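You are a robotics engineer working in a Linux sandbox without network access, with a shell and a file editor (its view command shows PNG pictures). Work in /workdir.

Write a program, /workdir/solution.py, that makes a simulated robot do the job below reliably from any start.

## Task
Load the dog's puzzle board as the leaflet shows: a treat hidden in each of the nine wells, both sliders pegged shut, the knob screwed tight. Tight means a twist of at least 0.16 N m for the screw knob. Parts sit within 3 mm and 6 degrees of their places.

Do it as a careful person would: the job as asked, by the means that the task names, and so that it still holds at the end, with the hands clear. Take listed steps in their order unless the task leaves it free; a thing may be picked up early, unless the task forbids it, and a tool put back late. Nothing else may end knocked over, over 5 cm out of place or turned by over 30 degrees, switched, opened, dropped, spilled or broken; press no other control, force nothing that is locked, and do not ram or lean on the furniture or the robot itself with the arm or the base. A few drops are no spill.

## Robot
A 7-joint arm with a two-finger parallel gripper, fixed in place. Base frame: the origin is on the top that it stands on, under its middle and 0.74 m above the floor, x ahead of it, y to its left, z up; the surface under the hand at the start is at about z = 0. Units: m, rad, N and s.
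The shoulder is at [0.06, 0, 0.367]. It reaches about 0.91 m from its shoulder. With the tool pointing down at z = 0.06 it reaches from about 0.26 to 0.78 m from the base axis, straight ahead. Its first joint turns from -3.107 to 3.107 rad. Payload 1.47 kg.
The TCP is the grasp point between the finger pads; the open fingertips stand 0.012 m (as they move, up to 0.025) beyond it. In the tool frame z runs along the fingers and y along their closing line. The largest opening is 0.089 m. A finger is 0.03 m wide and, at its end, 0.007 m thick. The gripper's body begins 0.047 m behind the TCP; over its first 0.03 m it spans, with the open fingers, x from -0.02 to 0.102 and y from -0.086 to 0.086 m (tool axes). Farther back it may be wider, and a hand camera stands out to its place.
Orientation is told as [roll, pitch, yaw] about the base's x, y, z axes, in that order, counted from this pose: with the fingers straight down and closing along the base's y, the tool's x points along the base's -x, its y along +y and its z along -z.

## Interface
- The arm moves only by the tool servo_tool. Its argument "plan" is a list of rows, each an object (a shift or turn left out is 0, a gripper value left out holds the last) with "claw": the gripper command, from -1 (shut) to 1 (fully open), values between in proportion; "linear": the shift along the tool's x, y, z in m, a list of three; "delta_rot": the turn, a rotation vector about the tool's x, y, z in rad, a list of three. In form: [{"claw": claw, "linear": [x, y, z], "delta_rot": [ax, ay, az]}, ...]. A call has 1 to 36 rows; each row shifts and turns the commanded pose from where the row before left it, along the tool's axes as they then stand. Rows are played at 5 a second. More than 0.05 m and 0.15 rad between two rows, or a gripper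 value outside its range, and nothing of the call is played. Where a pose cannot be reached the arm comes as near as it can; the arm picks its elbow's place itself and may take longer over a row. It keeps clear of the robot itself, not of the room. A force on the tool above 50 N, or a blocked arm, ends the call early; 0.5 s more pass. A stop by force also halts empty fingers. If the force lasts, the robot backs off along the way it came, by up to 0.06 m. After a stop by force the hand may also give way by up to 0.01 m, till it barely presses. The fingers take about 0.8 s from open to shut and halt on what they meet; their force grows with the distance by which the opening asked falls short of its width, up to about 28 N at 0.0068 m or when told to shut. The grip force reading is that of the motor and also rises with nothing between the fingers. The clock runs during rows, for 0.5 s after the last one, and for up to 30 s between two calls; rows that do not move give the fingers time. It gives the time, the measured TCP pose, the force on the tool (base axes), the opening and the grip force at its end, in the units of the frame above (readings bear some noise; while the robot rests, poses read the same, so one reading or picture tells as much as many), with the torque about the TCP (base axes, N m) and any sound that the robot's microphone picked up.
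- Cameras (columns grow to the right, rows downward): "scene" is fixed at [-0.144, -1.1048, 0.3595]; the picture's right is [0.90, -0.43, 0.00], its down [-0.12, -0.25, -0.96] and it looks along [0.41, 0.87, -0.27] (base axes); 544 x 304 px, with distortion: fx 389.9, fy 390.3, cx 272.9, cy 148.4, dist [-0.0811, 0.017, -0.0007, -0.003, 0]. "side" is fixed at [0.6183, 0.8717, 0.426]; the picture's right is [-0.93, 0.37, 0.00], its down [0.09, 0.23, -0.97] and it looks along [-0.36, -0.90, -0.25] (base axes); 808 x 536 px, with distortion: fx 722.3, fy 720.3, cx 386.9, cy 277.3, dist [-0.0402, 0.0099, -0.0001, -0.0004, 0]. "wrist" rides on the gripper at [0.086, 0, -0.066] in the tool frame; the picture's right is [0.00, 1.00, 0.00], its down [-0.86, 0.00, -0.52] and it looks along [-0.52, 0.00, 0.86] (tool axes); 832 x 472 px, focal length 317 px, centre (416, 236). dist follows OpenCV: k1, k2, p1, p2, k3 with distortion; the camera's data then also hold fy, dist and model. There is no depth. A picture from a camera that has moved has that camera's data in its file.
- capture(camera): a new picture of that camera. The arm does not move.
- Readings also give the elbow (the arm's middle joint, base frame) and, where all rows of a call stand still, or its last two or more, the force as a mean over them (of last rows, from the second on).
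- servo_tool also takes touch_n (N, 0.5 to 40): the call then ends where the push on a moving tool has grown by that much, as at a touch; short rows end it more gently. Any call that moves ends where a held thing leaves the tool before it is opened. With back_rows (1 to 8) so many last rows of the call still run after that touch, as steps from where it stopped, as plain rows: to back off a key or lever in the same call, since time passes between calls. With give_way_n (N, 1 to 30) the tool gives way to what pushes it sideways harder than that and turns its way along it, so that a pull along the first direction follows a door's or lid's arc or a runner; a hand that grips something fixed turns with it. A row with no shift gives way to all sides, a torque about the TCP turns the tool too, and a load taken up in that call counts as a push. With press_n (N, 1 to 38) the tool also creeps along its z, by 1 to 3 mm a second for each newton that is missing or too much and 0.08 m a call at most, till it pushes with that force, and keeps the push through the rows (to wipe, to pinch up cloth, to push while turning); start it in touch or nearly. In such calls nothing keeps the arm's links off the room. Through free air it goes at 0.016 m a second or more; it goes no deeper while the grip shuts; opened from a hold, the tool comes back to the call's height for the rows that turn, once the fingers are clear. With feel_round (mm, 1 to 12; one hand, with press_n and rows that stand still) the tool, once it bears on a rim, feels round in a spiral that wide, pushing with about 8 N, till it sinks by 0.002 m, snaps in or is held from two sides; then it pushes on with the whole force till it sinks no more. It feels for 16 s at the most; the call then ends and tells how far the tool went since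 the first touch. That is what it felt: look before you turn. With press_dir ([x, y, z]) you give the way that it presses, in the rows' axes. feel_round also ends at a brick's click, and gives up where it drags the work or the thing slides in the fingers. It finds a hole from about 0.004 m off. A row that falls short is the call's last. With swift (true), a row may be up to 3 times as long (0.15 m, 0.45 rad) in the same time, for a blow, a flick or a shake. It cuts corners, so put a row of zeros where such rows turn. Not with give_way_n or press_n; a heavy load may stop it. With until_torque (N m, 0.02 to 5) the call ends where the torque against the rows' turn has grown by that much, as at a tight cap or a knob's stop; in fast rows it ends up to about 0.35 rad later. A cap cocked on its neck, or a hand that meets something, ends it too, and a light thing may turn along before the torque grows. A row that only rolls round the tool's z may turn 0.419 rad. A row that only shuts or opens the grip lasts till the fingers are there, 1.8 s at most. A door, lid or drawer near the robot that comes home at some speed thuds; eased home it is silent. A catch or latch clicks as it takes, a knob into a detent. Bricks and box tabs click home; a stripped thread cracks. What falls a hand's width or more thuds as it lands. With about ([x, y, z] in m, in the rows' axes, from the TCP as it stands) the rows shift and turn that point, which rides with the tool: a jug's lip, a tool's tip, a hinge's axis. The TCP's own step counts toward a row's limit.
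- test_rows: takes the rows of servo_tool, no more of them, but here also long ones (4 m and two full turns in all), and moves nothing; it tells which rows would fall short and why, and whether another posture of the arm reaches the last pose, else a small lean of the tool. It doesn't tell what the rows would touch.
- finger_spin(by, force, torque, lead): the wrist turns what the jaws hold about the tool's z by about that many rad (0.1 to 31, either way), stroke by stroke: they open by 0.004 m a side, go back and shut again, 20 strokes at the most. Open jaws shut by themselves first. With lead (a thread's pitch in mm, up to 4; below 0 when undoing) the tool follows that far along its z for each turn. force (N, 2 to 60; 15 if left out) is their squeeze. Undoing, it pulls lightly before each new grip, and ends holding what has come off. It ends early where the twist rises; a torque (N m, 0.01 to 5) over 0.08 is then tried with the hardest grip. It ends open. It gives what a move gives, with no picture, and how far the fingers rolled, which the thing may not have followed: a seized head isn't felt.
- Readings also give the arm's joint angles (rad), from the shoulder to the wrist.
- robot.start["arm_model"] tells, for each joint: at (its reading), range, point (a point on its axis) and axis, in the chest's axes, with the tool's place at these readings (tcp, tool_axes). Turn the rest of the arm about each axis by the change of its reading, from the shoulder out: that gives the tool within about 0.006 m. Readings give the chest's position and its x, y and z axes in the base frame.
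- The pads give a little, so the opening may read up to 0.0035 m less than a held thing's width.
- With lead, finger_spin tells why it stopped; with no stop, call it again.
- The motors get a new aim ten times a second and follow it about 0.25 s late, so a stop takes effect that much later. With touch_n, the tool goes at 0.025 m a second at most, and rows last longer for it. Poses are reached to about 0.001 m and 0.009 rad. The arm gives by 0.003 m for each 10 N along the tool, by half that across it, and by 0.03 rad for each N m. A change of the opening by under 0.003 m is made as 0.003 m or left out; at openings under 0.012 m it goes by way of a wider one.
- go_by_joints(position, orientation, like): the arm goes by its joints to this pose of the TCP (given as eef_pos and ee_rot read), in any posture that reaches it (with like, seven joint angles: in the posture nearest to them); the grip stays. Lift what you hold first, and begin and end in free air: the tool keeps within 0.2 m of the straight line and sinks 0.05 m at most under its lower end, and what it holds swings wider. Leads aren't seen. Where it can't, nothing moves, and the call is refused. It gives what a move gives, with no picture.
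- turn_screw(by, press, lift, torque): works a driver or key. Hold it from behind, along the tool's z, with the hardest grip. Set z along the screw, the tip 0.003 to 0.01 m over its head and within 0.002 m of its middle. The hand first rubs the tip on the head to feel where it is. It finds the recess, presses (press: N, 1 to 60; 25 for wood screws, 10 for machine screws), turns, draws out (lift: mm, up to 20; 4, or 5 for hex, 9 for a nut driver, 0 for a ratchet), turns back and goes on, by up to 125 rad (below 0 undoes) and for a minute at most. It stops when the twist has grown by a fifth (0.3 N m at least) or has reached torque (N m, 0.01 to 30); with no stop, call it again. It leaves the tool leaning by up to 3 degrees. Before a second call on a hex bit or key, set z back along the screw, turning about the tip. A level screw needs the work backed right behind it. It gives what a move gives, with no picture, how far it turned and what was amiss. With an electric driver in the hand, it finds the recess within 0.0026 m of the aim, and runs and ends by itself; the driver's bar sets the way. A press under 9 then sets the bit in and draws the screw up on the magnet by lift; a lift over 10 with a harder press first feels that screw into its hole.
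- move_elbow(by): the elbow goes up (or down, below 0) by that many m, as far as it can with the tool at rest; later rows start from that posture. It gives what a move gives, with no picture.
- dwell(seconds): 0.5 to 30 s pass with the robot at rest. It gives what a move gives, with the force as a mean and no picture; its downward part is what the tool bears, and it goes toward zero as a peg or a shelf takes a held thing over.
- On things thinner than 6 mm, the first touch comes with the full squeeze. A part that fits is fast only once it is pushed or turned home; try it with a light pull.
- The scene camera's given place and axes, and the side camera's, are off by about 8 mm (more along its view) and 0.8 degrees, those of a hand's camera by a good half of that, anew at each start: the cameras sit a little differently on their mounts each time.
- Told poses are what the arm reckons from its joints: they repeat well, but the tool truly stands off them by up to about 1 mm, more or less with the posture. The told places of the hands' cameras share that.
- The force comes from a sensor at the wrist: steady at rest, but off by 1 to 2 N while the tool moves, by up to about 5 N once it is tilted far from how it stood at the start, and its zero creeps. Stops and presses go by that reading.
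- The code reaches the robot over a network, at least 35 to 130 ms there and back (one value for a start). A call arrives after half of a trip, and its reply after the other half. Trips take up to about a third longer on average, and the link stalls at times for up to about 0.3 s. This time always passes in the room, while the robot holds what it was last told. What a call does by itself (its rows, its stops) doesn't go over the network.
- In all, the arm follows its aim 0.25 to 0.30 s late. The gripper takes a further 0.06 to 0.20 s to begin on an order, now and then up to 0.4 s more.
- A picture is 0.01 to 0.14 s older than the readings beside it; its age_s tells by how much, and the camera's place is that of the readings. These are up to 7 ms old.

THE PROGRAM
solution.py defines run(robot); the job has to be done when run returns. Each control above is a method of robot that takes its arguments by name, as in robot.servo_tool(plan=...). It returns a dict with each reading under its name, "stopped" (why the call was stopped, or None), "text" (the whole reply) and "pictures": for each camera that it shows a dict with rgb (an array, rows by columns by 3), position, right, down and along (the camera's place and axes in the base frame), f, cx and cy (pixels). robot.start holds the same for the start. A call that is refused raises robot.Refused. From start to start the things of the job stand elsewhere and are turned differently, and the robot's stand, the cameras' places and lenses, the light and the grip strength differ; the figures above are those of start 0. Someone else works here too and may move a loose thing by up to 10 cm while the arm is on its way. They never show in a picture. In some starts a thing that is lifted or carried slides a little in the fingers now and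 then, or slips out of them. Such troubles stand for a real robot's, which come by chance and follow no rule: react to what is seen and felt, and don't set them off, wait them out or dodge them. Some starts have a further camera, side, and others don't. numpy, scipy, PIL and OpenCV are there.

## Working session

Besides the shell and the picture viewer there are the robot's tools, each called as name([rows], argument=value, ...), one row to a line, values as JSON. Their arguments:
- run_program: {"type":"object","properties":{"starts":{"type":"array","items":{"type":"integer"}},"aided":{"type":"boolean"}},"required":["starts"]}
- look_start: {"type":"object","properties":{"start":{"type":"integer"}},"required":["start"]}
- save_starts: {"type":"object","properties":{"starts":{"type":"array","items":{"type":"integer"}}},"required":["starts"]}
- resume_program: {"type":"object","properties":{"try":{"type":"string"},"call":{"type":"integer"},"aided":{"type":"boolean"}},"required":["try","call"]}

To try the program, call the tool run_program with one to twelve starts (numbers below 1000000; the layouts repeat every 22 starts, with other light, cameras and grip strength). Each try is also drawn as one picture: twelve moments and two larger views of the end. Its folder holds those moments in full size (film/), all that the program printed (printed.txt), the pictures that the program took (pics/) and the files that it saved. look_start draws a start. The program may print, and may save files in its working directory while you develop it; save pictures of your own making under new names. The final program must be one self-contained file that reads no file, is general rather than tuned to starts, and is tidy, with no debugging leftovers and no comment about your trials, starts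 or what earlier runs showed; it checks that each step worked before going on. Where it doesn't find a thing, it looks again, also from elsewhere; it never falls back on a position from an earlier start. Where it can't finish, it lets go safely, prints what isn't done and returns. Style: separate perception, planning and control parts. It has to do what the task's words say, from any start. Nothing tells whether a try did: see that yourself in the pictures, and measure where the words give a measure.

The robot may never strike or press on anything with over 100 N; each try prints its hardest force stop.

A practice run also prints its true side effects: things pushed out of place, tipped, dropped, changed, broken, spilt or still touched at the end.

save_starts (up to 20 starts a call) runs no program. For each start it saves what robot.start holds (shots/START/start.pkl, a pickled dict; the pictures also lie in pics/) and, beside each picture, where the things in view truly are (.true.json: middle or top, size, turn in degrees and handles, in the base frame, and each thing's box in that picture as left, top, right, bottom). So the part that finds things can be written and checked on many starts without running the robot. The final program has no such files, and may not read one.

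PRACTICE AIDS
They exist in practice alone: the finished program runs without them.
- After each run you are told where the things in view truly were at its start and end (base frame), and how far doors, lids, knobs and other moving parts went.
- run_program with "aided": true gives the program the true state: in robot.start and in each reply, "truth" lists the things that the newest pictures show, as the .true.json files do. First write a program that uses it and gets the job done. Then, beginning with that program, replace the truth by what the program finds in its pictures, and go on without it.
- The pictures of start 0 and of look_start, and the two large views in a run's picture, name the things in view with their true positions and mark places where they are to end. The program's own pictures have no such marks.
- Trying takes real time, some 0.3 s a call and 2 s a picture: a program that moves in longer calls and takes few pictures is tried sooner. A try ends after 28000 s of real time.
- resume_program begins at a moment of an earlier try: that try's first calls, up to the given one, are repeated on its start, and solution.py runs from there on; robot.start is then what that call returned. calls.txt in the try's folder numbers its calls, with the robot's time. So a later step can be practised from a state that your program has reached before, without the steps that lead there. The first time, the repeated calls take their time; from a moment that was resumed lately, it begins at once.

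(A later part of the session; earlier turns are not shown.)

```bash
cd /workdir && cat src/d_board.py src/e_parts.py
```

```text
# =============================================================================
# Perception: the board, the camera's mount and the leaflet
# =============================================================================

def board_rims():
    """Points on the board's rims, and for each the level direction from wood into air."""
    points, away = [], []

    def line(a, b, direction):
        count = int(norm(np.subtract(b, a)) / 0.004)
        points.append(np.linspace((*a, BOARD_TOP), (*b, BOARD_TOP), count + 2)[1:-1])
        away.append(np.tile((*direction, 0.0), (count, 1)))

    def rectangle(x, y, half_x, half_y, sign):
        for s in (-1, 1):
            line((x - half_x, y + s * half_y), (x + half_x, y + s * half_y), (0, sign * s))
            line((x + s * half_x, y - half_y), (x + s * half_x, y + half_y), (sign * s, 0))

    def circle(x, y, radius):
        points.append(ring(radius, BOARD_TOP) + (x, y, 0))
        away.append(-ring(1, 0))

    rectangle(0, 0, *BOARD_HALF, 1)
    for x, y in MIDDLE_WELLS:
        circle(x, y, WELL_RADIUS)
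    for x, y in CUP_SEATS:
        circle(x, y, 0.0223)
    for x, y in POCKETS:
        rectangle(x, y, 0.0309, 0.0179, -1)
    for x in CHANNELS:
        line((x - 0.021, CHANNEL_ENDS[0]), (x + 0.021, CHANNEL_ENDS[0]), (0, 1))
        for s in (-1, 1):
            line((x + s * 0.0209, CHANNEL_ENDS[0]), (x + s * 0.0209, 0.0), (-s, 0))
    return np.vstack(points), np.vstack(away)


RIM_POINTS, RIM_AWAY = board_rims()


def board_edges(view, board, reach, hidden=None):
    """Looks for the step from bright wood to something darker near each rim point."""
    world = apply(board, RIM_POINTS)
    pixels = view.project(world)
    tangents = view.project(apply(board, RIM_POINTS + 1e-4 * np.cross(UP, RIM_AWAY))) - pixels
    normals = np.c_[tangents[:, 1], -tangents[:, 0]] / (np.linalg.norm(tangents, axis=1)[:, None] + 1e-12)
    airward = view.project(apply(board, RIM_POINTS + 1e-4 * RIM_AWAY)) - pixels
    normals *= np.sign((normals * airward).sum(1))[:, None]
    blocked = view.fingers if hidden is None else view.fingers | hidden
    seen = view.inside(pixels, reach + 2) & ~view.lookup(blocked, pixels)
    pixels, normals = pixels[seen], normals[seen]
    offsets = np.arange(-reach - 1.5, reach + 1.6, 0.5)
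    red = view.profiles(view.smooth[..., 0], pixels, normals, offsets)
    offset, strength = peak(red[:, :-4] - red[:, 4:], offsets[2:-2])
    good = strength > 9
    return Edges(view, RIM_POINTS[seen][good], (pixels + normals * offset[:, None])[good], normals[good],
                 int(seen.sum()))


def fit_board(view, board, hidden=None, reaches=(8, 4, 2)):
    """The board's pose as one view has it, and the share of its visible rims that agree.

    Height and tilt are fitted too, since they take up the error of the camera's own pose.
    """
    height, tilt = (0.001, 0.003) if view.calibrated else (0.012, 0.02)
    total = np.zeros(6)
    for reach in reaches:
        edges = board_edges(view, board @ motion(total), reach, hidden)
        if len(edges.points) < 40:
            return board, 0.0
        total = robust_fit(lambda x: edges.residuals(board @ motion(x)) / max(1, reach / 2), total, 0.5,
                           (0.02, 0.02, height, tilt, tilt, 0.2))
    board = board @ motion(total)
    return board, edges.support(board, 1.2) / max(edges.sought, 100)


def rough_balance(view):
    """A calibration that undoes most of the colour cast of a wide view, whose bluest large area is the table."""
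    colours = view.smooth[~view.fingers & (view.val > 0.4 * np.median(view.val))]
    order = np.argsort(colours[:, 2] / (colours[:, 0] + 1))
    colour = np.median(colours[order[int(0.8 * len(order)):int(0.93 * len(order))]], axis=0)
    return Calibration(None, view.gains * TABLE_COLOUR * colour[1] / colour)


def calibrate(sightings):
    """The calibration that brings all (view, board pose) pairs to one place and gives the wood its hue.

    Also gives that place and how far each sighting stays off it.
    """
    corners = cuboid((-0.12, 0.12), (-0.08, 0.08), (BOARD_TOP,))
    first = levelled(sightings[-1][1])

    def errors(x):
        place = apply(first @ flat_pose(x[6], x[7], 0, x[8]), corners)
        return np.array([apply(view.told @ motion(x[:6]) @ inverse(view.pose) @ board, corners) - place
                         for view, board in sightings])

    x = robust_fit(lambda x: errors(x).ravel() / 0.001, np.zeros(9), 3.0, (0.006,) * 3 + (0.01,) * 3 + (0.05, 0.05, 0.2), 8)
    wood = np.vstack([view.smooth[view.silhouette([BOARD_SLAB.at(board).corners()]) & is_wood(view) & ~view.fingers]
                      for view, board in sightings])
    colour = np.median(wood[wood[:, 0] >= np.percentile(wood[:, 0], 40)], axis=0)
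    calibration = Calibration(motion(x[:6]), sightings[-1][0].gains * WOOD_COLOUR * colour[1] / colour)
    return calibration, first @ flat_pose(x[6], x[7], 0, x[8]), np.linalg.norm(errors(x), axis=-1).mean(1)


def top_view(view, image, z, cell):
    """An image laid onto a level plane as a map, zero where the camera doesn't see it."""
    xs, ys = np.arange(*WORK_AREA[0], cell), np.arange(*WORK_AREA[1], cell)
    grid = np.stack([*np.meshgrid(xs, ys), np.full((len(ys), len(xs)), z)], -1)
    pixels = view.project(grid)
    seen = view.inside(pixels) & ~view.lookup(view.fingers, pixels)
    return (view.lookup(image, pixels) * seen).astype(np.float32), grid


def is_table(view):
    return view.tinted((190, 235), (0.13, 1))


def is_wood(view):
    return view.tinted((18, 56), (0.22, 0.7), 50)


def guess_boards(view, cell=0.005):
    """Poses where a wooden rectangle of the board's size lies on the blue table, the likeliest first."""
    wood, grid = top_view(view, is_wood(view), BOARD_TOP, cell)
    table, _ = top_view(view, is_table(view), BOARD_TOP, cell)
    known, _ = top_view(view, np.ones(view.shape), BOARD_TOP, cell)
    span = np.arange(-46, 47) * cell
    patch = np.stack([*np.meshgrid(span, span), np.zeros((len(span), len(span)))], -1)
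    guesses = []
    for yaw in np.arange(0, np.pi, np.pi / 45):
        outside = (np.abs(apply(turn(z=-yaw), patch))[..., :2] - BOARD_HALF).max(-1)
        core, border = (outside < 0).astype(np.float32), ((outside > 0) & (outside < 0.03)).astype(np.float32)
        score = (cv2.filter2D(1.5 * wood - 0.5 * known - table, -1, core / core.sum(), borderType=cv2.BORDER_CONSTANT)
                 + cv2.filter2D(table - 1.5 * wood, -1, border / border.sum(), borderType=cv2.BORDER_CONSTANT))
        best = np.unravel_index(score.argmax(), score.shape)
        guesses.append((float(score[best]), flat_pose(*grid[best][:2], 0, yaw)))
    guesses.sort(key=lambda g: -g[0])
    return [pose for score, pose in guesses[:3] if score > 0.45]


def find_board(view, expected=None, hide=lambda board: None):
    """The board's pose from a view of the hand's camera, or None. hide(board) masks what covers it."""
    if expected is not None:
        for reaches in ((6, 3, 2), (20, 12, 6, 3, 2)):
            board, agreement = fit_board(view, expected, hide(expected), reaches)
            if agreement > 0.72:
                return board
    guesses = [pose @ turn(z=flip) for pose in guess_boards(view) for flip in (0, np.pi)]
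    guesses = [pose for pose in guesses if expected is None or pose[:3, 0] @ expected[:3, 0] > 0]
    fits = [fit_board(view, pose, hide(pose), (14, 10, 6, 3, 2)) for pose in guesses]
    board, agreement = max(fits, key=lambda fit: fit[1], default=(None, 0))
    if agreement < 0.72 or expected is None and agreement < fit_board(view, board @ turn(z=np.pi), None, (2,))[1] + 0.1:
        return None
    return board


def is_paper(view):
    pale = (view.sat < 0.24) & ~is_table(view) & (view.val > 0.45 * np.percentile(view.val, 97))
    return cv2.morphologyEx(pale.astype(np.uint8), cv2.MORPH_CLOSE, np.ones((15, 15), np.uint8)) > 0


def find_leaflet(views, board):
    """The pose of the middle of the leaflet's foot, or None. Its face leans back toward its y."""
    across, along = (a.ravel() for a in np.meshgrid(np.linspace(-0.95, 0.95, 9), np.linspace(0.04, 0.96, 6)))
    edge = np.linspace(0.05, 0.95, 9)
    around = np.vstack([np.c_[2 * edge - 1, 0 * edge + z] for z in (-0.04, 1.04)]
                       + [np.c_[0 * edge + x, edge] for x in (-1.05, 1.05)])
    flat = np.vstack([np.c_[across, along], around]) * (LEAFLET_HALF_WIDTH, LEAFLET_LENGTH)
    points = apply(turn(x=-LEAFLET_LEAN), np.c_[flat[:, 0], 0 * flat[:, 0], flat[:, 1]])
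    on_face = np.arange(len(points)) < len(across)
    papers = [is_paper(view) for view in views]

    def scores(trials):
        poses = np.array([board @ flat_pose(x, y, 0, yaw) for x, y, yaw in trials])
        world = points @ poses[:, :3, :3].transpose(0, 2, 1) + poses[:, None, :3, 3]
        total = np.zeros(len(poses))
        for view, paper in zip(views, papers):
            pixels = view.project(world)
            seen, white = view.inside(pixels) & ~view.lookup(view.fingers, pixels), view.lookup(paper, pixels)
            total += (seen * np.where(on_face, np.where(white, 1, -1), np.where(white, -1, 0))).sum(1)
        return total

    best, value = np.array([0.0, 0.24, 0.0]), 0
    for span, counts in (((0.36, 0.18, 0.8), (19, 13, 13)), ((0.05, 0.04, 0.16), (9, 9, 9)), ((0.015, 0.012, 0.04), (7, 7, 7))):
        trials = best + np.array(list(itertools.product(*(np.linspace(-s, s, n) for s, n in zip(span, counts)))))
        total = scores(trials)
        best, value = trials[total >= total.max()].mean(0), total.max()
    return board @ flat_pose(best[0], best[1], 0, best[2]) if value > 0.4 * len(across) else None


def find_table(views, cell=0.01):
    """The outline of the table as far as it was seen, and those points of it that lie on a true edge."""
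    maps = [(top_view(v, is_table(v), 0, cell), top_view(v, np.ones(v.shape), 0, cell)[0]) for v in views]
    grid = maps[0][0][1]
    blue, seen = sum(m[0][0] for m in maps) > 0, sum(m[1] for m in maps) > 0
    solid = cv2.morphologyEx(blue.astype(np.uint8), cv2.MORPH_OPEN, np.ones((5, 5), np.uint8))
    count, labels, stats, _ = cv2.connectedComponentsWithStats(solid)
    if count < 2:
        raise Setback("no table in sight")
    areas = stats[1:, cv2.CC_STAT_AREA]
    table = np.isin(labels, 1 + np.flatnonzero(areas > 0.25 * areas.max()))
    outline = cv2.convexHull(grid[table][:, :2].astype(np.float32))[:, 0].astype(float)
    surrounded = cv2.erode(seen.astype(np.uint8), np.ones((7, 7), np.uint8)) > 0
    border = grid[table & surrounded][:, :2]
    return outline, border[polygon_distance(border, outline) > -cell]


def find_wall(outline, border, board):
    """The wall along the table's edge behind the board as an obstacle, or None if that edge wasn't seen."""
    best, wall = 15, None
    for yaw in yaw_of(board) + np.linspace(-0.6, 0.6, 49):
        back = np.array([-np.sin(yaw), np.cos(yaw)])
        depth = (outline @ back).max()
        count = (border @ back > depth - 0.012).sum()
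        if count > best:
            best, wall = count, Prism(flat_pose(*(back * (depth + 0.5)), 0, yaw), 3.0, 0.5, 0.0, 2.0)
    return wall


# =============================================================================
# Perception: the loose parts
# =============================================================================

def colour_of(view, kind):
    """The pixels that have this kind's colour, with the holes in their patches filled."""
    if kind not in view.masks:
        table = view.tinted((190, 235), (0.13, 0.42))
        hue, sat, val = ([np.median(c[table]) for c in (view.hue, view.sat, view.val)] if table.sum() > 3000
                         else (211, 0.29, np.percentile(view.val, 60)))
        if kind is BLOCK:
            mask = view.tinted((205, 240), (0.3, 1)) & ((view.sat - sat) / 0.13 + (view.hue - hue) / 8 > 1.2)
        elif kind is KNOB:
            mask = (view.sat < 0.15) & (view.val < 0.85 * val) | (view.sat < 0.4) & (view.val < 0.36 * val)
            mask &= ~view.fingers
        elif kind is TREAT:
            mask = view.tinted((5, 25), (0.3, 0.66), 50) | view.tinted((3, 25), (0.42, 0.78), 18) & (view.val <= 50)
        else:
            mask = view.tinted(*{CUP: ((-14, 9), (0.48, 1)), BAR: ((16, 29.5), (0.54, 1), 70),
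                                 PEG: ((37.5, 64), (0.42, 1), 45), SLIDER: ((95, 165), (0.2, 1), 25)}[kind])
        contours, _ = cv2.findContours(grown(grown(mask, -1), 1).astype(np.uint8), cv2.RETR_EXTERNAL, cv2.CHAIN_APPROX_SIMPLE)
        view.masks[kind] = cv2.drawContours(np.zeros(view.shape, np.uint8), contours, -1, 1, cv2.FILLED) > 0
    return view.masks[kind]


def admit_glare(view, hidden):
    """Lets pale orange and yellow count as a glaring bar or peg. The board, which looks alike, has to be hidden."""
    for kind, hues in ((BAR, (16, 44)), (PEG, (44, 70))):
        pale = view.tinted(hues, (0.22, 1), 170) & ~hidden
        view.masks[kind] = colour_of(view, kind) | grown(grown(pale, -2), 2)


def part_edges(view, kind, pose, reach, hidden):
    """Looks for the step from the part's colour to its surroundings along its outline and its bore."""
    points, normals = view.outline(kind.at(pose))
    rim = np.zeros(len(points), bool)
    if kind.bore:
        circle = apply(pose, ring(kind.bore, kind.height if pose[2, 2] > 0 else 0.0, 48))
        along = view.project(np.roll(circle, -1, 0)) - view.project(np.roll(circle, 1, 0))
        inward = unit(np.c_[along[:, 1], -along[:, 0]])
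        inward *= np.sign(((view.project(circle).mean(0) - view.project(circle)) * inward).sum(1))[:, None]
        points, normals, rim = np.vstack([points, circle]), np.vstack([normals, inward]), np.r_[rim, np.ones(48, bool)]
    pixels = view.project(points)
    seen = view.inside(pixels, reach + 2) & ~view.lookup(hidden, pixels) & ~view.lookup(hidden, pixels + 2 * normals)
    points, pixels, normals, rim = points[seen], pixels[seen], normals[seen], rim[seen]
    offsets = np.arange(-reach - 2.5, reach + 2.6, 0.5)
    colours = np.stack([view.profiles(view.smooth[..., c], pixels, normals, offsets) for c in range(3)])
    step = np.linalg.norm(colours[..., 2:-6] - colours[..., 6:-2], axis=0)
    member = view.profiles(colour_of(view, kind).astype(np.float32), pixels, normals, offsets)
    leaves = (member[:, :-8] - member[:, 8:] > 0.3) | rim[:, None]
    offset, strength = peak(step, offsets[4:-4], np.where(leaves, 1.0, 0.3 if reach <= 2 else 0.0))
    good = strength > 10
    return Edges(view, apply(inverse(pose), points[good]), (pixels + normals * offset[:, None])[good], normals[good],
                 int(seen.sum()))


def fit_part(sights, kind, pose, frame, spread, reaches):
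    """A part's pose moved onto its edges, and the share of its visible outline that agrees.

    sights are (view, hidden pixels) pairs; spread tells how far the part may shift along and turn about frame's axes.
    """
    local, total = inverse(frame) @ pose, np.zeros(6)
    for reach in reaches:
        found = [part_edges(view, kind, frame @ motion(total) @ local, reach, hidden) for view, hidden in sights]
        count = sum(len(edges.points) for edges in found)
        if count < 8:
            return pose, 0.0
        noise = max(1, reach / 2) * max(1, np.sqrt(count / 40))
        total = robust_fit(lambda x: np.concatenate([e.residuals(frame @ motion(x) @ local) for e in found]) / noise,
                           total, max(0.6, reach / 3) / noise, spread, 3)
    pose = frame @ motion(total) @ local
    return pose, sum(edges.support(pose, 1.3) for edges in found) / sum(edges.sought for edges in found)


def fit_resting(view, kind, pose, hidden):
    return fit_part([(view, hidden)], kind, pose, shift(*pose[:3, 3]), (0.02, 0.02, 1e-6, 1e-6, 1e-6, 0.3), (6, 3, 2))


def fit_held(view, kind, held, bumped):
    """A held part's pose in the tool's frame from where it was last, or None if it isn't seen there.

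    It may sit firmly, have slid down the fingers or have tipped, which is likely only if it has bumped into something.
    """
    frame = view.tool @ shift(z=tip_reach(view.opening) - 0.006)
    firm = (0.001, 0.0006, 0.0004, 0.002, 0.004, 0.03), (6, 3, 2), 0.0
    slid = (0.0005, 0.0006, 0.004, 0.002, 0.004, 0.03), (14, 8, 5, 3, 2), 0.17
    tipped = (0.002, 0.0006, 0.005, 0.005, 0.1, 0.1), (20, 12, 6, 3, 2), 0.22 if bumped else 0.45
    best, best_score = None, 0.0
    for spread, reaches, doubt in (firm, slid, tipped):
        pose, agreement = fit_part([(view, view.fingers)], kind, view.tool @ held, frame, spread, reaches)
        if agreement > 0.5 and agreement - doubt > best_score:
            best, best_score = inverse(view.tool) @ pose, agreement - doubt
            print('   held', kind.name, doubt, round(agreement, 2), (best - held)[:3, 3] * 1e3, np.degrees(rotvec(inverse(held) @ best)))  #DBG
    return best


def coverage(view, kind, pose, hidden):
    """How much of a part at this pose would be in sight, and how much of that has its colour."""
    stencil, low = view.stencil(kind.at(pose))
    shown = crop((~hidden).astype(np.uint8), low, stencil.shape[::-1]) & stencil
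    coloured = grown(crop(colour_of(view, kind).astype(np.uint8), low, stencil.shape[::-1]), 1) & shown
    return shown.sum() / stencil.sum(), coloured.sum() / max(shown.sum(), 1)


def is_gone(view, thing, hidden, taken):
    """Whether a thing's place is well in sight and, but for the pixels taken by other finds, lacks its colour."""
    kind, pose = thing.kind, thing.pose
    return (view.stencil(kind.at(pose))[0].sum() > 300 and coverage(view, kind, pose, hidden)[0] > 0.7
            and coverage(view, kind, pose, hidden | taken)[1] < 0.3)


def match_part(view, kind, evidence, pixel, floor):
    """The upright pose near a pixel whose silhouette gathers the most evidence."""
    def put(rest, pixel):
        middle = apply(rest, (0, 0, kind.height / 2))
        return shift(*(view.on_plane(pixel, floor + middle[2]) - middle)) @ rest

    def slide(rest, pixel, share):
        stencil, low = view.stencil(kind.at(put(rest, pixel)))
        size = np.array(stencil.shape[::-1])
        play = np.ceil(size * share).astype(int) + 2
        scores = cv2.matchTemplate(crop(evidence, low - play, size + 2 * play), stencil.astype(np.float32), cv2.TM_CCORR)
        pull = np.hypot(*np.meshgrid(*(np.arange(-p, p + 1) for p in play)))
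        _, score, _, at = cv2.minMaxLoc(scores - 0.3 * pull)
        return score, rest, pixel + at - play

    yaws = np.arange(0, kind.period, np.pi / 20) if kind.period else [0.0]
    for share in (0.6,) + (0.2,) * 6:
        before = pixel
        _, rest, pixel = max((slide(turn(z=yaw), pixel, share) for yaw in yaws), key=lambda match: match[0])
        if norm(pixel - before) < 3:
            break
    return put(rest, slide(rest, pixel, 0.1)[2])


def other_colours(view, kind):
    """The pixels of bright parts of other kinds, which may stand in front of one of this kind."""
    others = [colour_of(view, other) for other in (CUP, BLOCK, SLIDER, PEG) if other is not kind]
    return np.any(others, axis=0) & ~colour_of(view, kind)


def find_parts(view, kind, hidden, floor_at):
    """Poses of the upright parts of a kind in a view. floor_at(pixel, kind) gives the height of what is under one."""
    left, found = colour_of(view, kind) & ~hidden, []
    hidden = hidden | other_colours(view, kind)
    evidence = np.where(left, 1.0, np.where(hidden, -0.05, -1.0)).astype(np.float32)
    count, labels, stats, _ = cv2.connectedComponentsWithStats(left.astype(np.uint8))
    for label in 1 + np.flatnonzero(stats[1:, cv2.CC_STAT_AREA] > 30):
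        patch = labels == label
        for _ in range(3):
            depth = cv2.distanceTransform(patch.astype(np.uint8), cv2.DIST_L2, 3)
            pixel = np.array(cv2.minMaxLoc(depth)[3], float)
            floor = floor_at(pixel, kind)
            area = view.stencil(kind.at(shift(*view.on_plane(pixel, floor))))[0].sum()
            if not 0.25 * area < patch.sum() < 4 * area:
                break
            pose, agreement = fit_resting(view, kind, match_part(view, kind, evidence, pixel, floor), hidden)
            shown, coloured = coverage(view, kind, pose, hidden)
            covered = view.silhouette(kind.at(pose), 2)
            if shown > 0.55 and coloured > 0.62 and agreement > 0.6 and all(gap(pose, p) > 0.014 for p in found):
                found.append(pose)
                evidence[covered] = -0.05
            patch = grown(grown(patch & ~covered, -2), 2)
            if not patch.any():
                break
    return found


def holds_treat(view, board, seat, hidden):
    """Whether a treat is seen down in its well, with nothing of it out on the rim."""
    def within(radius, low, high):
        return view.silhouette([apply(board @ shift(seat.x, seat.y), lathe((radius, low), (radius, high)))])

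    top = seat.floor + TREAT.height
    well = within(WELL_RADIUS, seat.rim, max(seat.rim, top)) & within(WELL_RADIUS, seat.floor, top)
    treat = colour_of(view, TREAT) & ~hidden
    inside, outside = (treat & well).sum(), (treat & within(0.026, seat.rim, seat.rim + 0.016) & ~grown(well, 2)).sum()
    face = within(TREAT.widths[0] / 2, top, top).sum()
    print('   well', round(inside / max(face, 1), 2), round(outside / max(face, 1), 2))  #DBG
    return inside > 0.5 * face > 0 and outside < 0.12 * inside


def find_in_seat(view, board, seat, hidden):
    """The pose of a part that is down in its seat, a slider anywhere along its channel; None if none is seen there."""
    sunk = min(seat.rim, BOARD_TOP) - seat.floor
    hulls = [np.c_[hull[:, :2], np.maximum(hull[:, 2], min(sunk, hull[:, 2].max()))] for hull in seat.kind.hulls]
    shown, spread = replace(seat.kind, hulls=hulls), (0.003, 0.003, 1e-6, 1e-6, 1e-6, 0.1)
    view.masks[shown] = colour_of(view, seat.kind)
    starts = [board @ seat.home() @ shift(y=y) for y in np.linspace(0, seat.slide, 1 + int(abs(seat.slide) / 0.004))]
    fits = [fit_part([(view, hidden)], shown, start, start, spread, (6, 3, 2)) for start in starts]
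    fits = [(pose, agreement, *coverage(view, shown, pose, hidden)) for pose, agreement in fits]
    pose, agreement, in_sight, coloured = max(fits, key=lambda fit: fit[1] + fit[3])
    print('   seat', seat.name, np.round([agreement, in_sight, coloured, np.degrees(yaw_of(inverse(starts[0]) @ pose))], 2), (inverse(starts[0]) @ pose)[:2, 3] * 1e3)  #DBG
    return pose if in_sight > 0.4 and coloured > 0.7 and agreement > max(0.5, 1.45 - coloured) else None


# =============================================================================
# Perception: parts that lie anyhow
# =============================================================================

def patches(view, kind, hidden, floor_at):
    """The patches of a kind's colour that are of about a part's size, each with about where that part would be."""
    mask = grown(grown(colour_of(view, kind) & ~hidden, -2), 2)
    count, labels, stats, middles = cv2.connectedComponentsWithStats(mask.astype(np.uint8))
    for label in range(1, count):
        place = view.on_plane(middles[label], floor_at(middles[label], kind) + 0.01)
        area = view.stencil(kind.at(shift(*place)))[0].sum()
        if 0.25 * area < stats[label, cv2.CC_STAT_AREA] < 3.5 * area and norm(place - view.eye) < 0.7:
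            yield labels == label, place


def triangulate(views, masks):
    """The point nearest to the rays through the masks' middles."""
    rays = [unit(view.on_plane(np.argwhere(mask).mean(0)[::-1], 0) - view.eye) for view, mask in zip(views, masks)]
    across = [np.eye(3) - np.outer(ray, ray) for ray in rays]
    return np.linalg.lstsq(np.vstack(across), np.concatenate([a @ view.eye for a, view in zip(across, views)]), rcond=None)[0]


def orientations(kind):
    """Turns that come within some 15 degrees of every way in which a part may lie."""
    spins = np.arange(0, kind.period, np.pi / 8) if kind.period else [0.0]
    for tilt in np.radians(np.arange(0, 91 if kind in (TREAT, PEG, BAR, BLOCK) else 181, 22.5)):
        for heading in np.linspace(0, 2 * np.pi, 1 + int(15 * np.sin(tilt)), endpoint=False):
            for spin in spins:
                yield turn(z=heading) @ turn(y=tilt) @ turn(z=spin - heading)


def most_upright(kind, pose, views):
    """Of the poses that look alike, the one to reckon with; a round part gets its y axis level."""
    middle = shift(z=kind.height / 2)
    flips = [np.eye(4)] + [turn(x=np.pi)] * (kind in (TREAT, PEG, BAR, BLOCK))
    flips += [turn(*axis) for axis in np.pi / 2 * np.vstack([np.eye(3)[:2], -np.eye(3)[:2]])] * (kind is TREAT)
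    pose = max((pose @ middle @ flip @ inverse(middle) for flip in flips),
               key=lambda p: p[2, 2] * 0.01 + (sum(bone_shown(view, p) for view in views) if kind is BLOCK else 0))
    return pose if kind.period else pose @ turn(z=np.arctan2(pose[2, 1], pose[2, 0]))


def bone_shown(view, pose):
    """Above zero where a block's top shows its white bone, below where it is plain, 0 where it faces away."""
    shaft = apply(pose, np.linspace((-0.015, 0, BLOCK.height), (0.015, 0, BLOCK.height), 9))
    pixels = view.project(shaft)
    if unit(view.eye - shaft[4]) @ pose[:3, 2] < 0.25:
        return 0.0
    seen = view.inside(pixels) & ~view.lookup(view.fingers, pixels)
    return float((seen * np.where(view.lookup(view.sat, pixels) < 0.25, 1, -1)).mean())


def fit_stray(kind, sights, masks, ground):
    """The pose of a part that lies anyhow on these obstacles, from its patches in several views, or None."""
    views = [view for view, _ in sights]
    centre, middle = triangulate(views, masks), shift(z=-kind.height * (0.35 if kind in (SLIDER, CUP) else 0.5))
    evidence = [np.where(mask, 1.0, np.where(hidden, -0.05, -1.0)).astype(np.float32) for mask, (_, hidden) in zip(masks, sights)]

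    def overlap(pose):
        stencils = [view.stencil(kind.at(pose)) for view in views]
        return sum((crop(e, low, stencil.shape[::-1]) * stencil).sum() for e, (stencil, low) in zip(evidence, stencils))

    def refine(pose):
        pose, agreement = fit_part(sights, kind, pose, shift(*centre), (0.01,) * 3 + (0.3,) * 3, (14, 10, 6, 3, 2))
        pose = most_upright(kind, pose, views)
        share = overlap(pose) / sum(mask.sum() for mask in masks)
        return pose, agreement, share

    def score(fit):
        pose, agreement, share = fit
        clear = min(o.distance(apply(pose, kind.corners)).min() for o in ground)
        return agreement + share - 100 * max(0, -clear - 0.002) - 30 * np.clip(clear - 0.002, 0, 0.005)

    trials = sorted((shift(*centre) @ rest @ middle for rest in orientations(kind)), key=overlap, reverse=True)
    fits = [refine(pose) for pose in trials[:14]]
    if kind is KNOB:
        knurl = shift(z=KNOB.pinches[0][1])
        fits += [refine(pose @ knurl @ turn(x=np.pi) @ inverse(knurl)) for pose, _, _ in fits[:4]]
    pose, agreement, share = best = max(fits, key=score)
    print('   stray', kind.name, pose[:3, 3], 'tilt', round(np.degrees(tilt_of(pose))), np.round([agreement, share, score(best)], 2))  #DBG
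    if agreement < 0.45 or share < 0.5:
        return None
    return levelled(pose, pose[2, 3]) if tilt_of(pose) < 0.06 else pose
```

run_program(starts=[173,1079,1009,1031,1032,1045], aided=true)

```text
start 173: the program ran to its end; ended at 1108 s after 684 calls; force stops 0; side effects: none; picture: runs/034_start173/film.png
truly, at the start (base frame, m): puzzle board middle [0.306, -0.159, 0.031], turned -94.0 degrees; liver treat middle [0.199, 0.21, 0.012], turned -103.0 degrees; liver treat middle [0.197, 0.164, 0.012], turned -86.0 degrees; liver treat middle [0.195, 0.118, 0.012], turned -92.0 degrees; liver treat middle [0.245, 0.208, 0.012], turned -98.0 degrees; liver treat middle [0.243, 0.162, 0.012], turned -81.0 degrees; liver treat middle [0.241, 0.116, 0.012], turned -87.0 degrees; liver treat middle [0.291, 0.206, 0.012], turned -93.0 degrees; liver treat middle [0.289, 0.16, 0.012], turned -99.0 degrees; liver treat middle [0.287, 0.114, 0.012], turned -82.0 degrees; cover cup middle [0.465, -0.375, 0.024], turned 4.0 degrees; cover cup middle [0.395, -0.418, 0.024], turned 6.0 degrees; cover cup middle [0.467, -0.502, 0.024], turned -24.0 degrees; bone block middle [0.274, -0.376, 0.013], turned -89.0 degrees; bone block middle [0.282, -0.462, 0.013], turned -87.0 degrees; slider lid middle [0.122, -0.307, 0.016], turned -59.0 degrees
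truly, at the end (base frame, m): puzzle board middle [0.306, -0.159, 0.031], turned -94.0 degrees; liver treat middle [0.3, -0.195, 0.026], turned 146.0 degrees; liver treat middle [0.373, -0.164, 0.029], turned -126.0 degrees; liver treat middle [0.368, -0.228, 0.029], turned -125.0 degrees; liver treat middle [0.304, -0.124, 0.026], turned 160.0 degrees; liver treat middle [0.234, -0.2, 0.018], turned -139.0 degrees; liver treat middle [0.241, -0.11, 0.018], turned -127.0 degrees; liver treat middle [0.345, -0.037, 0.016], turned -98.0 degrees; liver treat middle [0.376, -0.101, 0.029], turned -109.0 degrees; liver treat middle [0.326, -0.286, 0.016], turned -180.0 degrees; cover cup middle [0.377, -0.1, 0.05], turned 33.0 degrees; cover cup middle [0.367, -0.228, 0.05], turned 16.0 degrees; cover cup middle [0.371, -0.165, 0.05], turned -4.0 degrees; bone block middle [0.234, -0.199, 0.042], turned -94.0 degrees; bone block middle [0.242, -0.11, 0.042], turned -94.0 degrees; slider lid middle [0.346, -0.036, 0.043], turned -4.0 degrees
[58 p12] Setback: the treat lies otherwise than it seemed.
[101 p19] Setback: the treat lies otherwise than it seemed.
[144 p26] Setback: the treat lies otherwise than it seemed.
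[286 p48] Setback: the peg slipped out of the fingers.
[310 p53] Setback: the peg slipped out of the fingers.
[351 p61] Setback: the peg wasn't seen where it had been.
[402 p69] Setback: the knob sits off the hand's axis.
[684 p94] Done: the board is loaded.
real 1361 cpu 54

start 1079: the program ran to its end; ended at 922 s after 585 calls; force stops 0; side effects: none; picture: runs/034_start1079/film.png
truly, at the start (base frame, m): puzzle board middle [0.31, 0.066, 0.031], turned -89.0 degrees; liver treat middle [0.203, 0.395, 0.012], turned -112.0 degrees; liver treat middle [0.194, 0.35, 0.012], turned -95.0 degrees; liver treat middle [0.184, 0.305, 0.012], turned -101.0 degrees; liver treat middle [0.248, 0.386, 0.012], turned -107.0 degrees; liver treat middle [0.239, 0.341, 0.012], turned -90.0 degrees; liver treat middle [0.23, 0.296, 0.012], turned -96.0 degrees; liver treat middle [0.293, 0.377, 0.012], turned -102.0 degrees; liver treat middle [0.284, 0.332, 0.012], turned -108.0 degrees; liver treat middle [0.275, 0.287, 0.012], turned -91.0 degrees; cover cup middle [0.392, -0.166, 0.024], turned -6.0 degrees; cover cup middle [0.345, -0.259, 0.024], turned -8.0 degrees; cover cup middle [0.452, -0.348, 0.024], turned -23.0 degrees; bone block middle [0.287, -0.17, 0.013], turned -101.0 degrees; bone block middle [0.277, -0.265, 0.013], turned -75.0 degrees; slider lid middle [0.178, -0.141, 0.016], turned -89.0 degrees
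truly, at the end (base frame, m): puzzle board middle [0.31, 0.066, 0.031], turned -89.0 degrees; liver treat middle [0.341, 0.194, 0.016], turned -149.0 degrees; liver treat middle [0.241, 0.11, 0.018], turned -147.0 degrees; liver treat middle [0.305, 0.102, 0.026], turned -164.0 degrees; liver treat middle [0.342, -0.061, 0.016], turned 165.0 degrees; liver treat middle [0.376, 0.068, 0.029], turned -149.0 degrees; liver treat middle [0.373, 0.134, 0.032], turned -133.0 degrees; liver treat middle [0.243, 0.021, 0.018], turned -179.0 degrees; liver treat middle [0.306, 0.03, 0.026], turned -179.0 degrees; liver treat middle [0.376, 0.004, 0.029], turned 152.0 degrees; cover cup middle [0.377, 0.004, 0.05], turned 36.0 degrees; cover cup middle [0.375, 0.132, 0.05], turned 57.0 degrees; cover cup middle [0.376, 0.067, 0.05], turned 33.0 degrees; bone block middle [0.241, 0.11, 0.042], turned -89.0 degrees; bone block middle [0.243, 0.02, 0.042], turned 91.0 degrees; slider lid middle [0.343, -0.059, 0.043], turned -89.0 degrees
[153 p27] Setback: the treat slipped out of the fingers.
[497 p59] Setback: the block slipped out of the fingers.
[585 p76] Done: the board is loaded.
real 1201 cpu 41

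start 1009: the program ran to its end; ended at 911 s after 582 calls; force stops 0; side effects: none; picture: runs/034_start1009/film.png
truly, at the start (base frame, m): puzzle board middle [0.306, -0.159, 0.031], turned -94.0 degrees; liver treat middle [0.199, 0.21, 0.012], turned -103.0 degrees; liver treat middle [0.197, 0.164, 0.012], turned -86.0 degrees; liver treat middle [0.195, 0.118, 0.012], turned -92.0 degrees; liver treat middle [0.245, 0.208, 0.012], turned -98.0 degrees; liver treat middle [0.243, 0.162, 0.012], turned -81.0 degrees; liver treat middle [0.241, 0.116, 0.012], turned -87.0 degrees; liver treat middle [0.291, 0.206, 0.012], turned -93.0 degrees; liver treat middle [0.289, 0.16, 0.012], turned -99.0 degrees; liver treat middle [0.287, 0.114, 0.012], turned -82.0 degrees; cover cup middle [0.465, -0.375, 0.024], turned 4.0 degrees; cover cup middle [0.395, -0.418, 0.024], turned 6.0 degrees; cover cup middle [0.467, -0.502, 0.024], turned -24.0 degrees; bone block middle [0.274, -0.376, 0.013], turned -89.0 degrees; bone block middle [0.282, -0.462, 0.013], turned -87.0 degrees; slider lid middle [0.122, -0.307, 0.016], turned -59.0 degrees
truly, at the end (base frame, m): puzzle board middle [0.306, -0.159, 0.031], turned -94.0 degrees; liver treat middle [0.24, -0.108, 0.018], turned 146.0 degrees; liver treat middle [0.371, -0.164, 0.029], turned -123.0 degrees; liver treat middle [0.367, -0.229, 0.029], turned -124.0 degrees; liver treat middle [0.304, -0.124, 0.026], turned 160.0 degrees; liver treat middle [0.376, -0.101, 0.029], turned -110.0 degrees; liver treat middle [0.235, -0.2, 0.018], turned -139.0 degrees; liver treat middle [0.345, -0.035, 0.016], turned -91.0 degrees; liver treat middle [0.326, -0.287, 0.016], turned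 86.0 degrees; liver treat middle [0.298, -0.195, 0.026], turned -125.0 degrees; cover cup middle [0.376, -0.1, 0.05], turned 25.0 degrees; cover cup middle [0.367, -0.228, 0.05], turned 26.0 degrees; cover cup middle [0.371, -0.164, 0.05], turned -1.0 degrees; bone block middle [0.235, -0.199, 0.042], turned -94.0 degrees; bone block middle [0.241, -0.11, 0.042], turned -95.0 degrees; slider lid middle [0.328, -0.288, 0.043], turned -4.0 degrees
[303 p53] Setback: the knob sits off the hand's axis.
[582 p77] Done: the board is loaded.
real 1163 cpu 40

start 1031: the program ran to its end; ended at 899 s after 567 calls; force stops 0; side effects: none; picture: runs/034_start1031/film.png
truly, at the start (base frame, m): puzzle board middle [0.306, -0.159, 0.031], turned -94.0 degrees; liver treat middle [0.199, 0.21, 0.012], turned -103.0 degrees; liver treat middle [0.197, 0.164, 0.012], turned -86.0 degrees; liver treat middle [0.195, 0.118, 0.012], turned -92.0 degrees; liver treat middle [0.245, 0.208, 0.012], turned -98.0 degrees; liver treat middle [0.243, 0.162, 0.012], turned -81.0 degrees; liver treat middle [0.241, 0.116, 0.012], turned -87.0 degrees; liver treat middle [0.291, 0.206, 0.012], turned -93.0 degrees; liver treat middle [0.289, 0.16, 0.012], turned -99.0 degrees; liver treat middle [0.287, 0.114, 0.012], turned -82.0 degrees; cover cup middle [0.465, -0.375, 0.024], turned 4.0 degrees; cover cup middle [0.395, -0.418, 0.024], turned 6.0 degrees; cover cup middle [0.467, -0.502, 0.024], turned -24.0 degrees; bone block middle [0.274, -0.376, 0.013], turned -89.0 degrees; bone block middle [0.282, -0.462, 0.013], turned -87.0 degrees; slider lid middle [0.122, -0.307, 0.016], turned -59.0 degrees
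truly, at the end (base frame, m): puzzle board middle [0.306, -0.159, 0.031], turned -94.0 degrees; liver treat middle [0.297, -0.193, 0.026], turned 146.0 degrees; liver treat middle [0.367, -0.228, 0.029], turned -123.0 degrees; liver treat middle [0.377, -0.1, 0.029], turned -111.0 degrees; liver treat middle [0.304, -0.122, 0.026], turned 163.0 degrees; liver treat middle [0.235, -0.199, 0.018], turned -141.0 degrees; liver treat middle [0.24, -0.11, 0.018], turned -120.0 degrees; liver treat middle [0.343, -0.035, 0.016], turned -94.0 degrees; liver treat middle [0.372, -0.165, 0.029], turned 146.0 degrees; liver treat middle [0.327, -0.288, 0.016], turned 177.0 degrees; cover cup middle [0.372, -0.163, 0.05], turned 31.0 degrees; cover cup middle [0.367, -0.228, 0.05], turned 29.0 degrees; cover cup middle [0.377, -0.1, 0.05], turned 4.0 degrees; bone block middle [0.234, -0.199, 0.042], turned -94.0 degrees; bone block middle [0.242, -0.109, 0.042], turned -94.0 degrees; slider lid middle [0.327, -0.287, 0.043], turned -4.0 degrees
[170 p30] Setback: the treat lies otherwise than it seemed.
[567 p73] Done: the board is loaded.
real 1175 cpu 41

start 1032: the program ran to its end; ended at 1178 s after 818 calls; force stops 0; side effects: none; picture: runs/034_start1032/film.png
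truly, at the start (base frame, m): puzzle board middle [0.248, 0.07, 0.031], turned -89.0 degrees; liver treat middle [0.197, 0.415, 0.012], turned -115.0 degrees; liver treat middle [0.186, 0.37, 0.012], turned -98.0 degrees; liver treat middle [0.175, 0.325, 0.012], turned -104.0 degrees; liver treat middle [0.242, 0.404, 0.012], turned -110.0 degrees; liver treat middle [0.231, 0.359, 0.012], turned -93.0 degrees; liver treat middle [0.22, 0.314, 0.012], turned -99.0 degrees; liver treat middle [0.287, 0.392, 0.012], turned -105.0 degrees; liver treat middle [0.276, 0.348, 0.012], turned -111.0 degrees; liver treat middle [0.264, 0.303, 0.012], turned -94.0 degrees; cover cup middle [0.345, -0.187, 0.024], turned -22.0 degrees; cover cup middle [0.355, -0.26, 0.024], turned 0.0 degrees; cover cup middle [0.351, -0.362, 0.024], turned -4.0 degrees; bone block middle [0.283, -0.15, 0.013], turned -88.0 degrees; bone block middle [0.263, -0.257, 0.013], turned -90.0 degrees; slider lid middle [0.122, -0.187, 0.016], turned -84.0 degrees
truly, at the end (base frame, m): puzzle board middle [0.246, 0.069, 0.031], turned -89.0 degrees; liver treat middle [0.278, -0.056, 0.016], turned 166.0 degrees; liver treat middle [0.177, 0.113, 0.018], turned -132.0 degrees; liver treat middle [0.241, 0.105, 0.026], turned -149.0 degrees; liver treat middle [0.274, 0.196, 0.016], turned -88.0 degrees; liver treat middle [0.312, 0.07, 0.029], turned -164.0 degrees; liver treat middle [0.31, 0.134, 0.029], turned -149.0 degrees; liver treat middle [0.179, 0.022, 0.018], turned -163.0 degrees; liver treat middle [0.243, 0.033, 0.026], turned -164.0 degrees; liver treat middle [0.312, 0.006, 0.031], turned -178.0 degrees; cover cup middle [0.313, 0.069, 0.05], turned 24.0 degrees; cover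 cup middle [0.313, 0.006, 0.05], turned 49.0 degrees; cover cup middle [0.312, 0.133, 0.05], turned 84.0 degrees; bone block middle [0.178, 0.113, 0.042], turned -89.0 degrees; bone block middle [0.179, 0.023, 0.042], turned -89.0 degrees; slider lid middle [0.279, -0.057, 0.043], turned 1.0 degrees
[260 p42] Setback: the peg slipped out of the fingers.
[282 p48] Setback: the peg wasn't seen where it had been.
[288 p50] Setback: the peg wasn't seen where it had been.
[460 p67] Setback: the knob didn't get tight.
[540 p68] Setback: the knob didn't get tight.
[582 p69] Setback: the knob didn't get tight.
[621 p70] Setback: the knob didn't get tight.
[711 p76] Setback: the block slipped out of the fingers.
[818 p94] Done: the board is loaded.
real 1450 cpu 62

start 1045: the program ran to its end; ended at 970 s after 609 calls; force stops 0; side effects: none; picture: runs/034_start1045/film.png
truly, at the start (base frame, m): puzzle board middle [0.247, -0.174, 0.031], turned -90.0 degrees; liver treat middle [0.222, 0.185, 0.012], turned -113.0 degrees; liver treat middle [0.213, 0.14, 0.012], turned -96.0 degrees; liver treat middle [0.203, 0.095, 0.012], turned -102.0 degrees; liver treat middle [0.267, 0.175, 0.012], turned -108.0 degrees; liver treat middle [0.258, 0.13, 0.012], turned -91.0 degrees; liver treat middle [0.248, 0.085, 0.012], turned -97.0 degrees; liver treat middle [0.312, 0.166, 0.012], turned -103.0 degrees; liver treat middle [0.303, 0.121, 0.012], turned -109.0 degrees; liver treat middle [0.293, 0.076, 0.012], turned -92.0 degrees; cover cup middle [0.352, -0.376, 0.024], turned -7.0 degrees; cover cup middle [0.347, -0.472, 0.024], turned -10.0 degrees; cover cup middle [0.438, -0.512, 0.024], turned 29.0 degrees; bone block middle [0.286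, -0.392, 0.013], turned -88.0 degrees; bone block middle [0.284, -0.5, 0.013], turned -95.0 degrees; slider lid middle [0.079, -0.32, 0.016], turned -123.0 degrees
truly, at the end (base frame, m): puzzle board middle [0.247, -0.172, 0.031], turned -90.0 degrees; liver treat middle [0.243, -0.136, 0.026], turned 150.0 degrees; liver treat middle [0.313, -0.109, 0.029], turned 149.0 degrees; liver treat middle [0.312, -0.173, 0.029], turned 151.0 degrees; liver treat middle [0.275, -0.299, 0.016], turned 90.0 degrees; liver treat middle [0.179, -0.217, 0.018], turned -152.0 degrees; liver treat middle [0.179, -0.127, 0.018], turned -134.0 degrees; liver treat middle [0.277, -0.046, 0.016], turned -105.0 degrees; liver treat middle [0.311, -0.237, 0.029], turned 134.0 degrees; liver treat middle [0.242, -0.208, 0.026], turned -136.0 degrees; cover cup middle [0.313, -0.236, 0.05], turned 9.0 degrees; cover cup middle [0.313, -0.109, 0.05], turned 22.0 degrees; cover cup middle [0.312, -0.173, 0.05], turned 48.0 degrees; bone block middle [0.178, -0.217, 0.042], turned -91.0 degrees; bone block middle [0.179, -0.127, 0.042], turned -90.0 degrees; slider lid middle [0.278, -0.298, 0.043], turned 0.0 degrees
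[55 p12] Setback: the treat lies otherwise than it seemed.
[441 p56] Setback: the knob didn't get tight.
[609 p75] Done: the board is loaded.
real 1202 cpu 43
```

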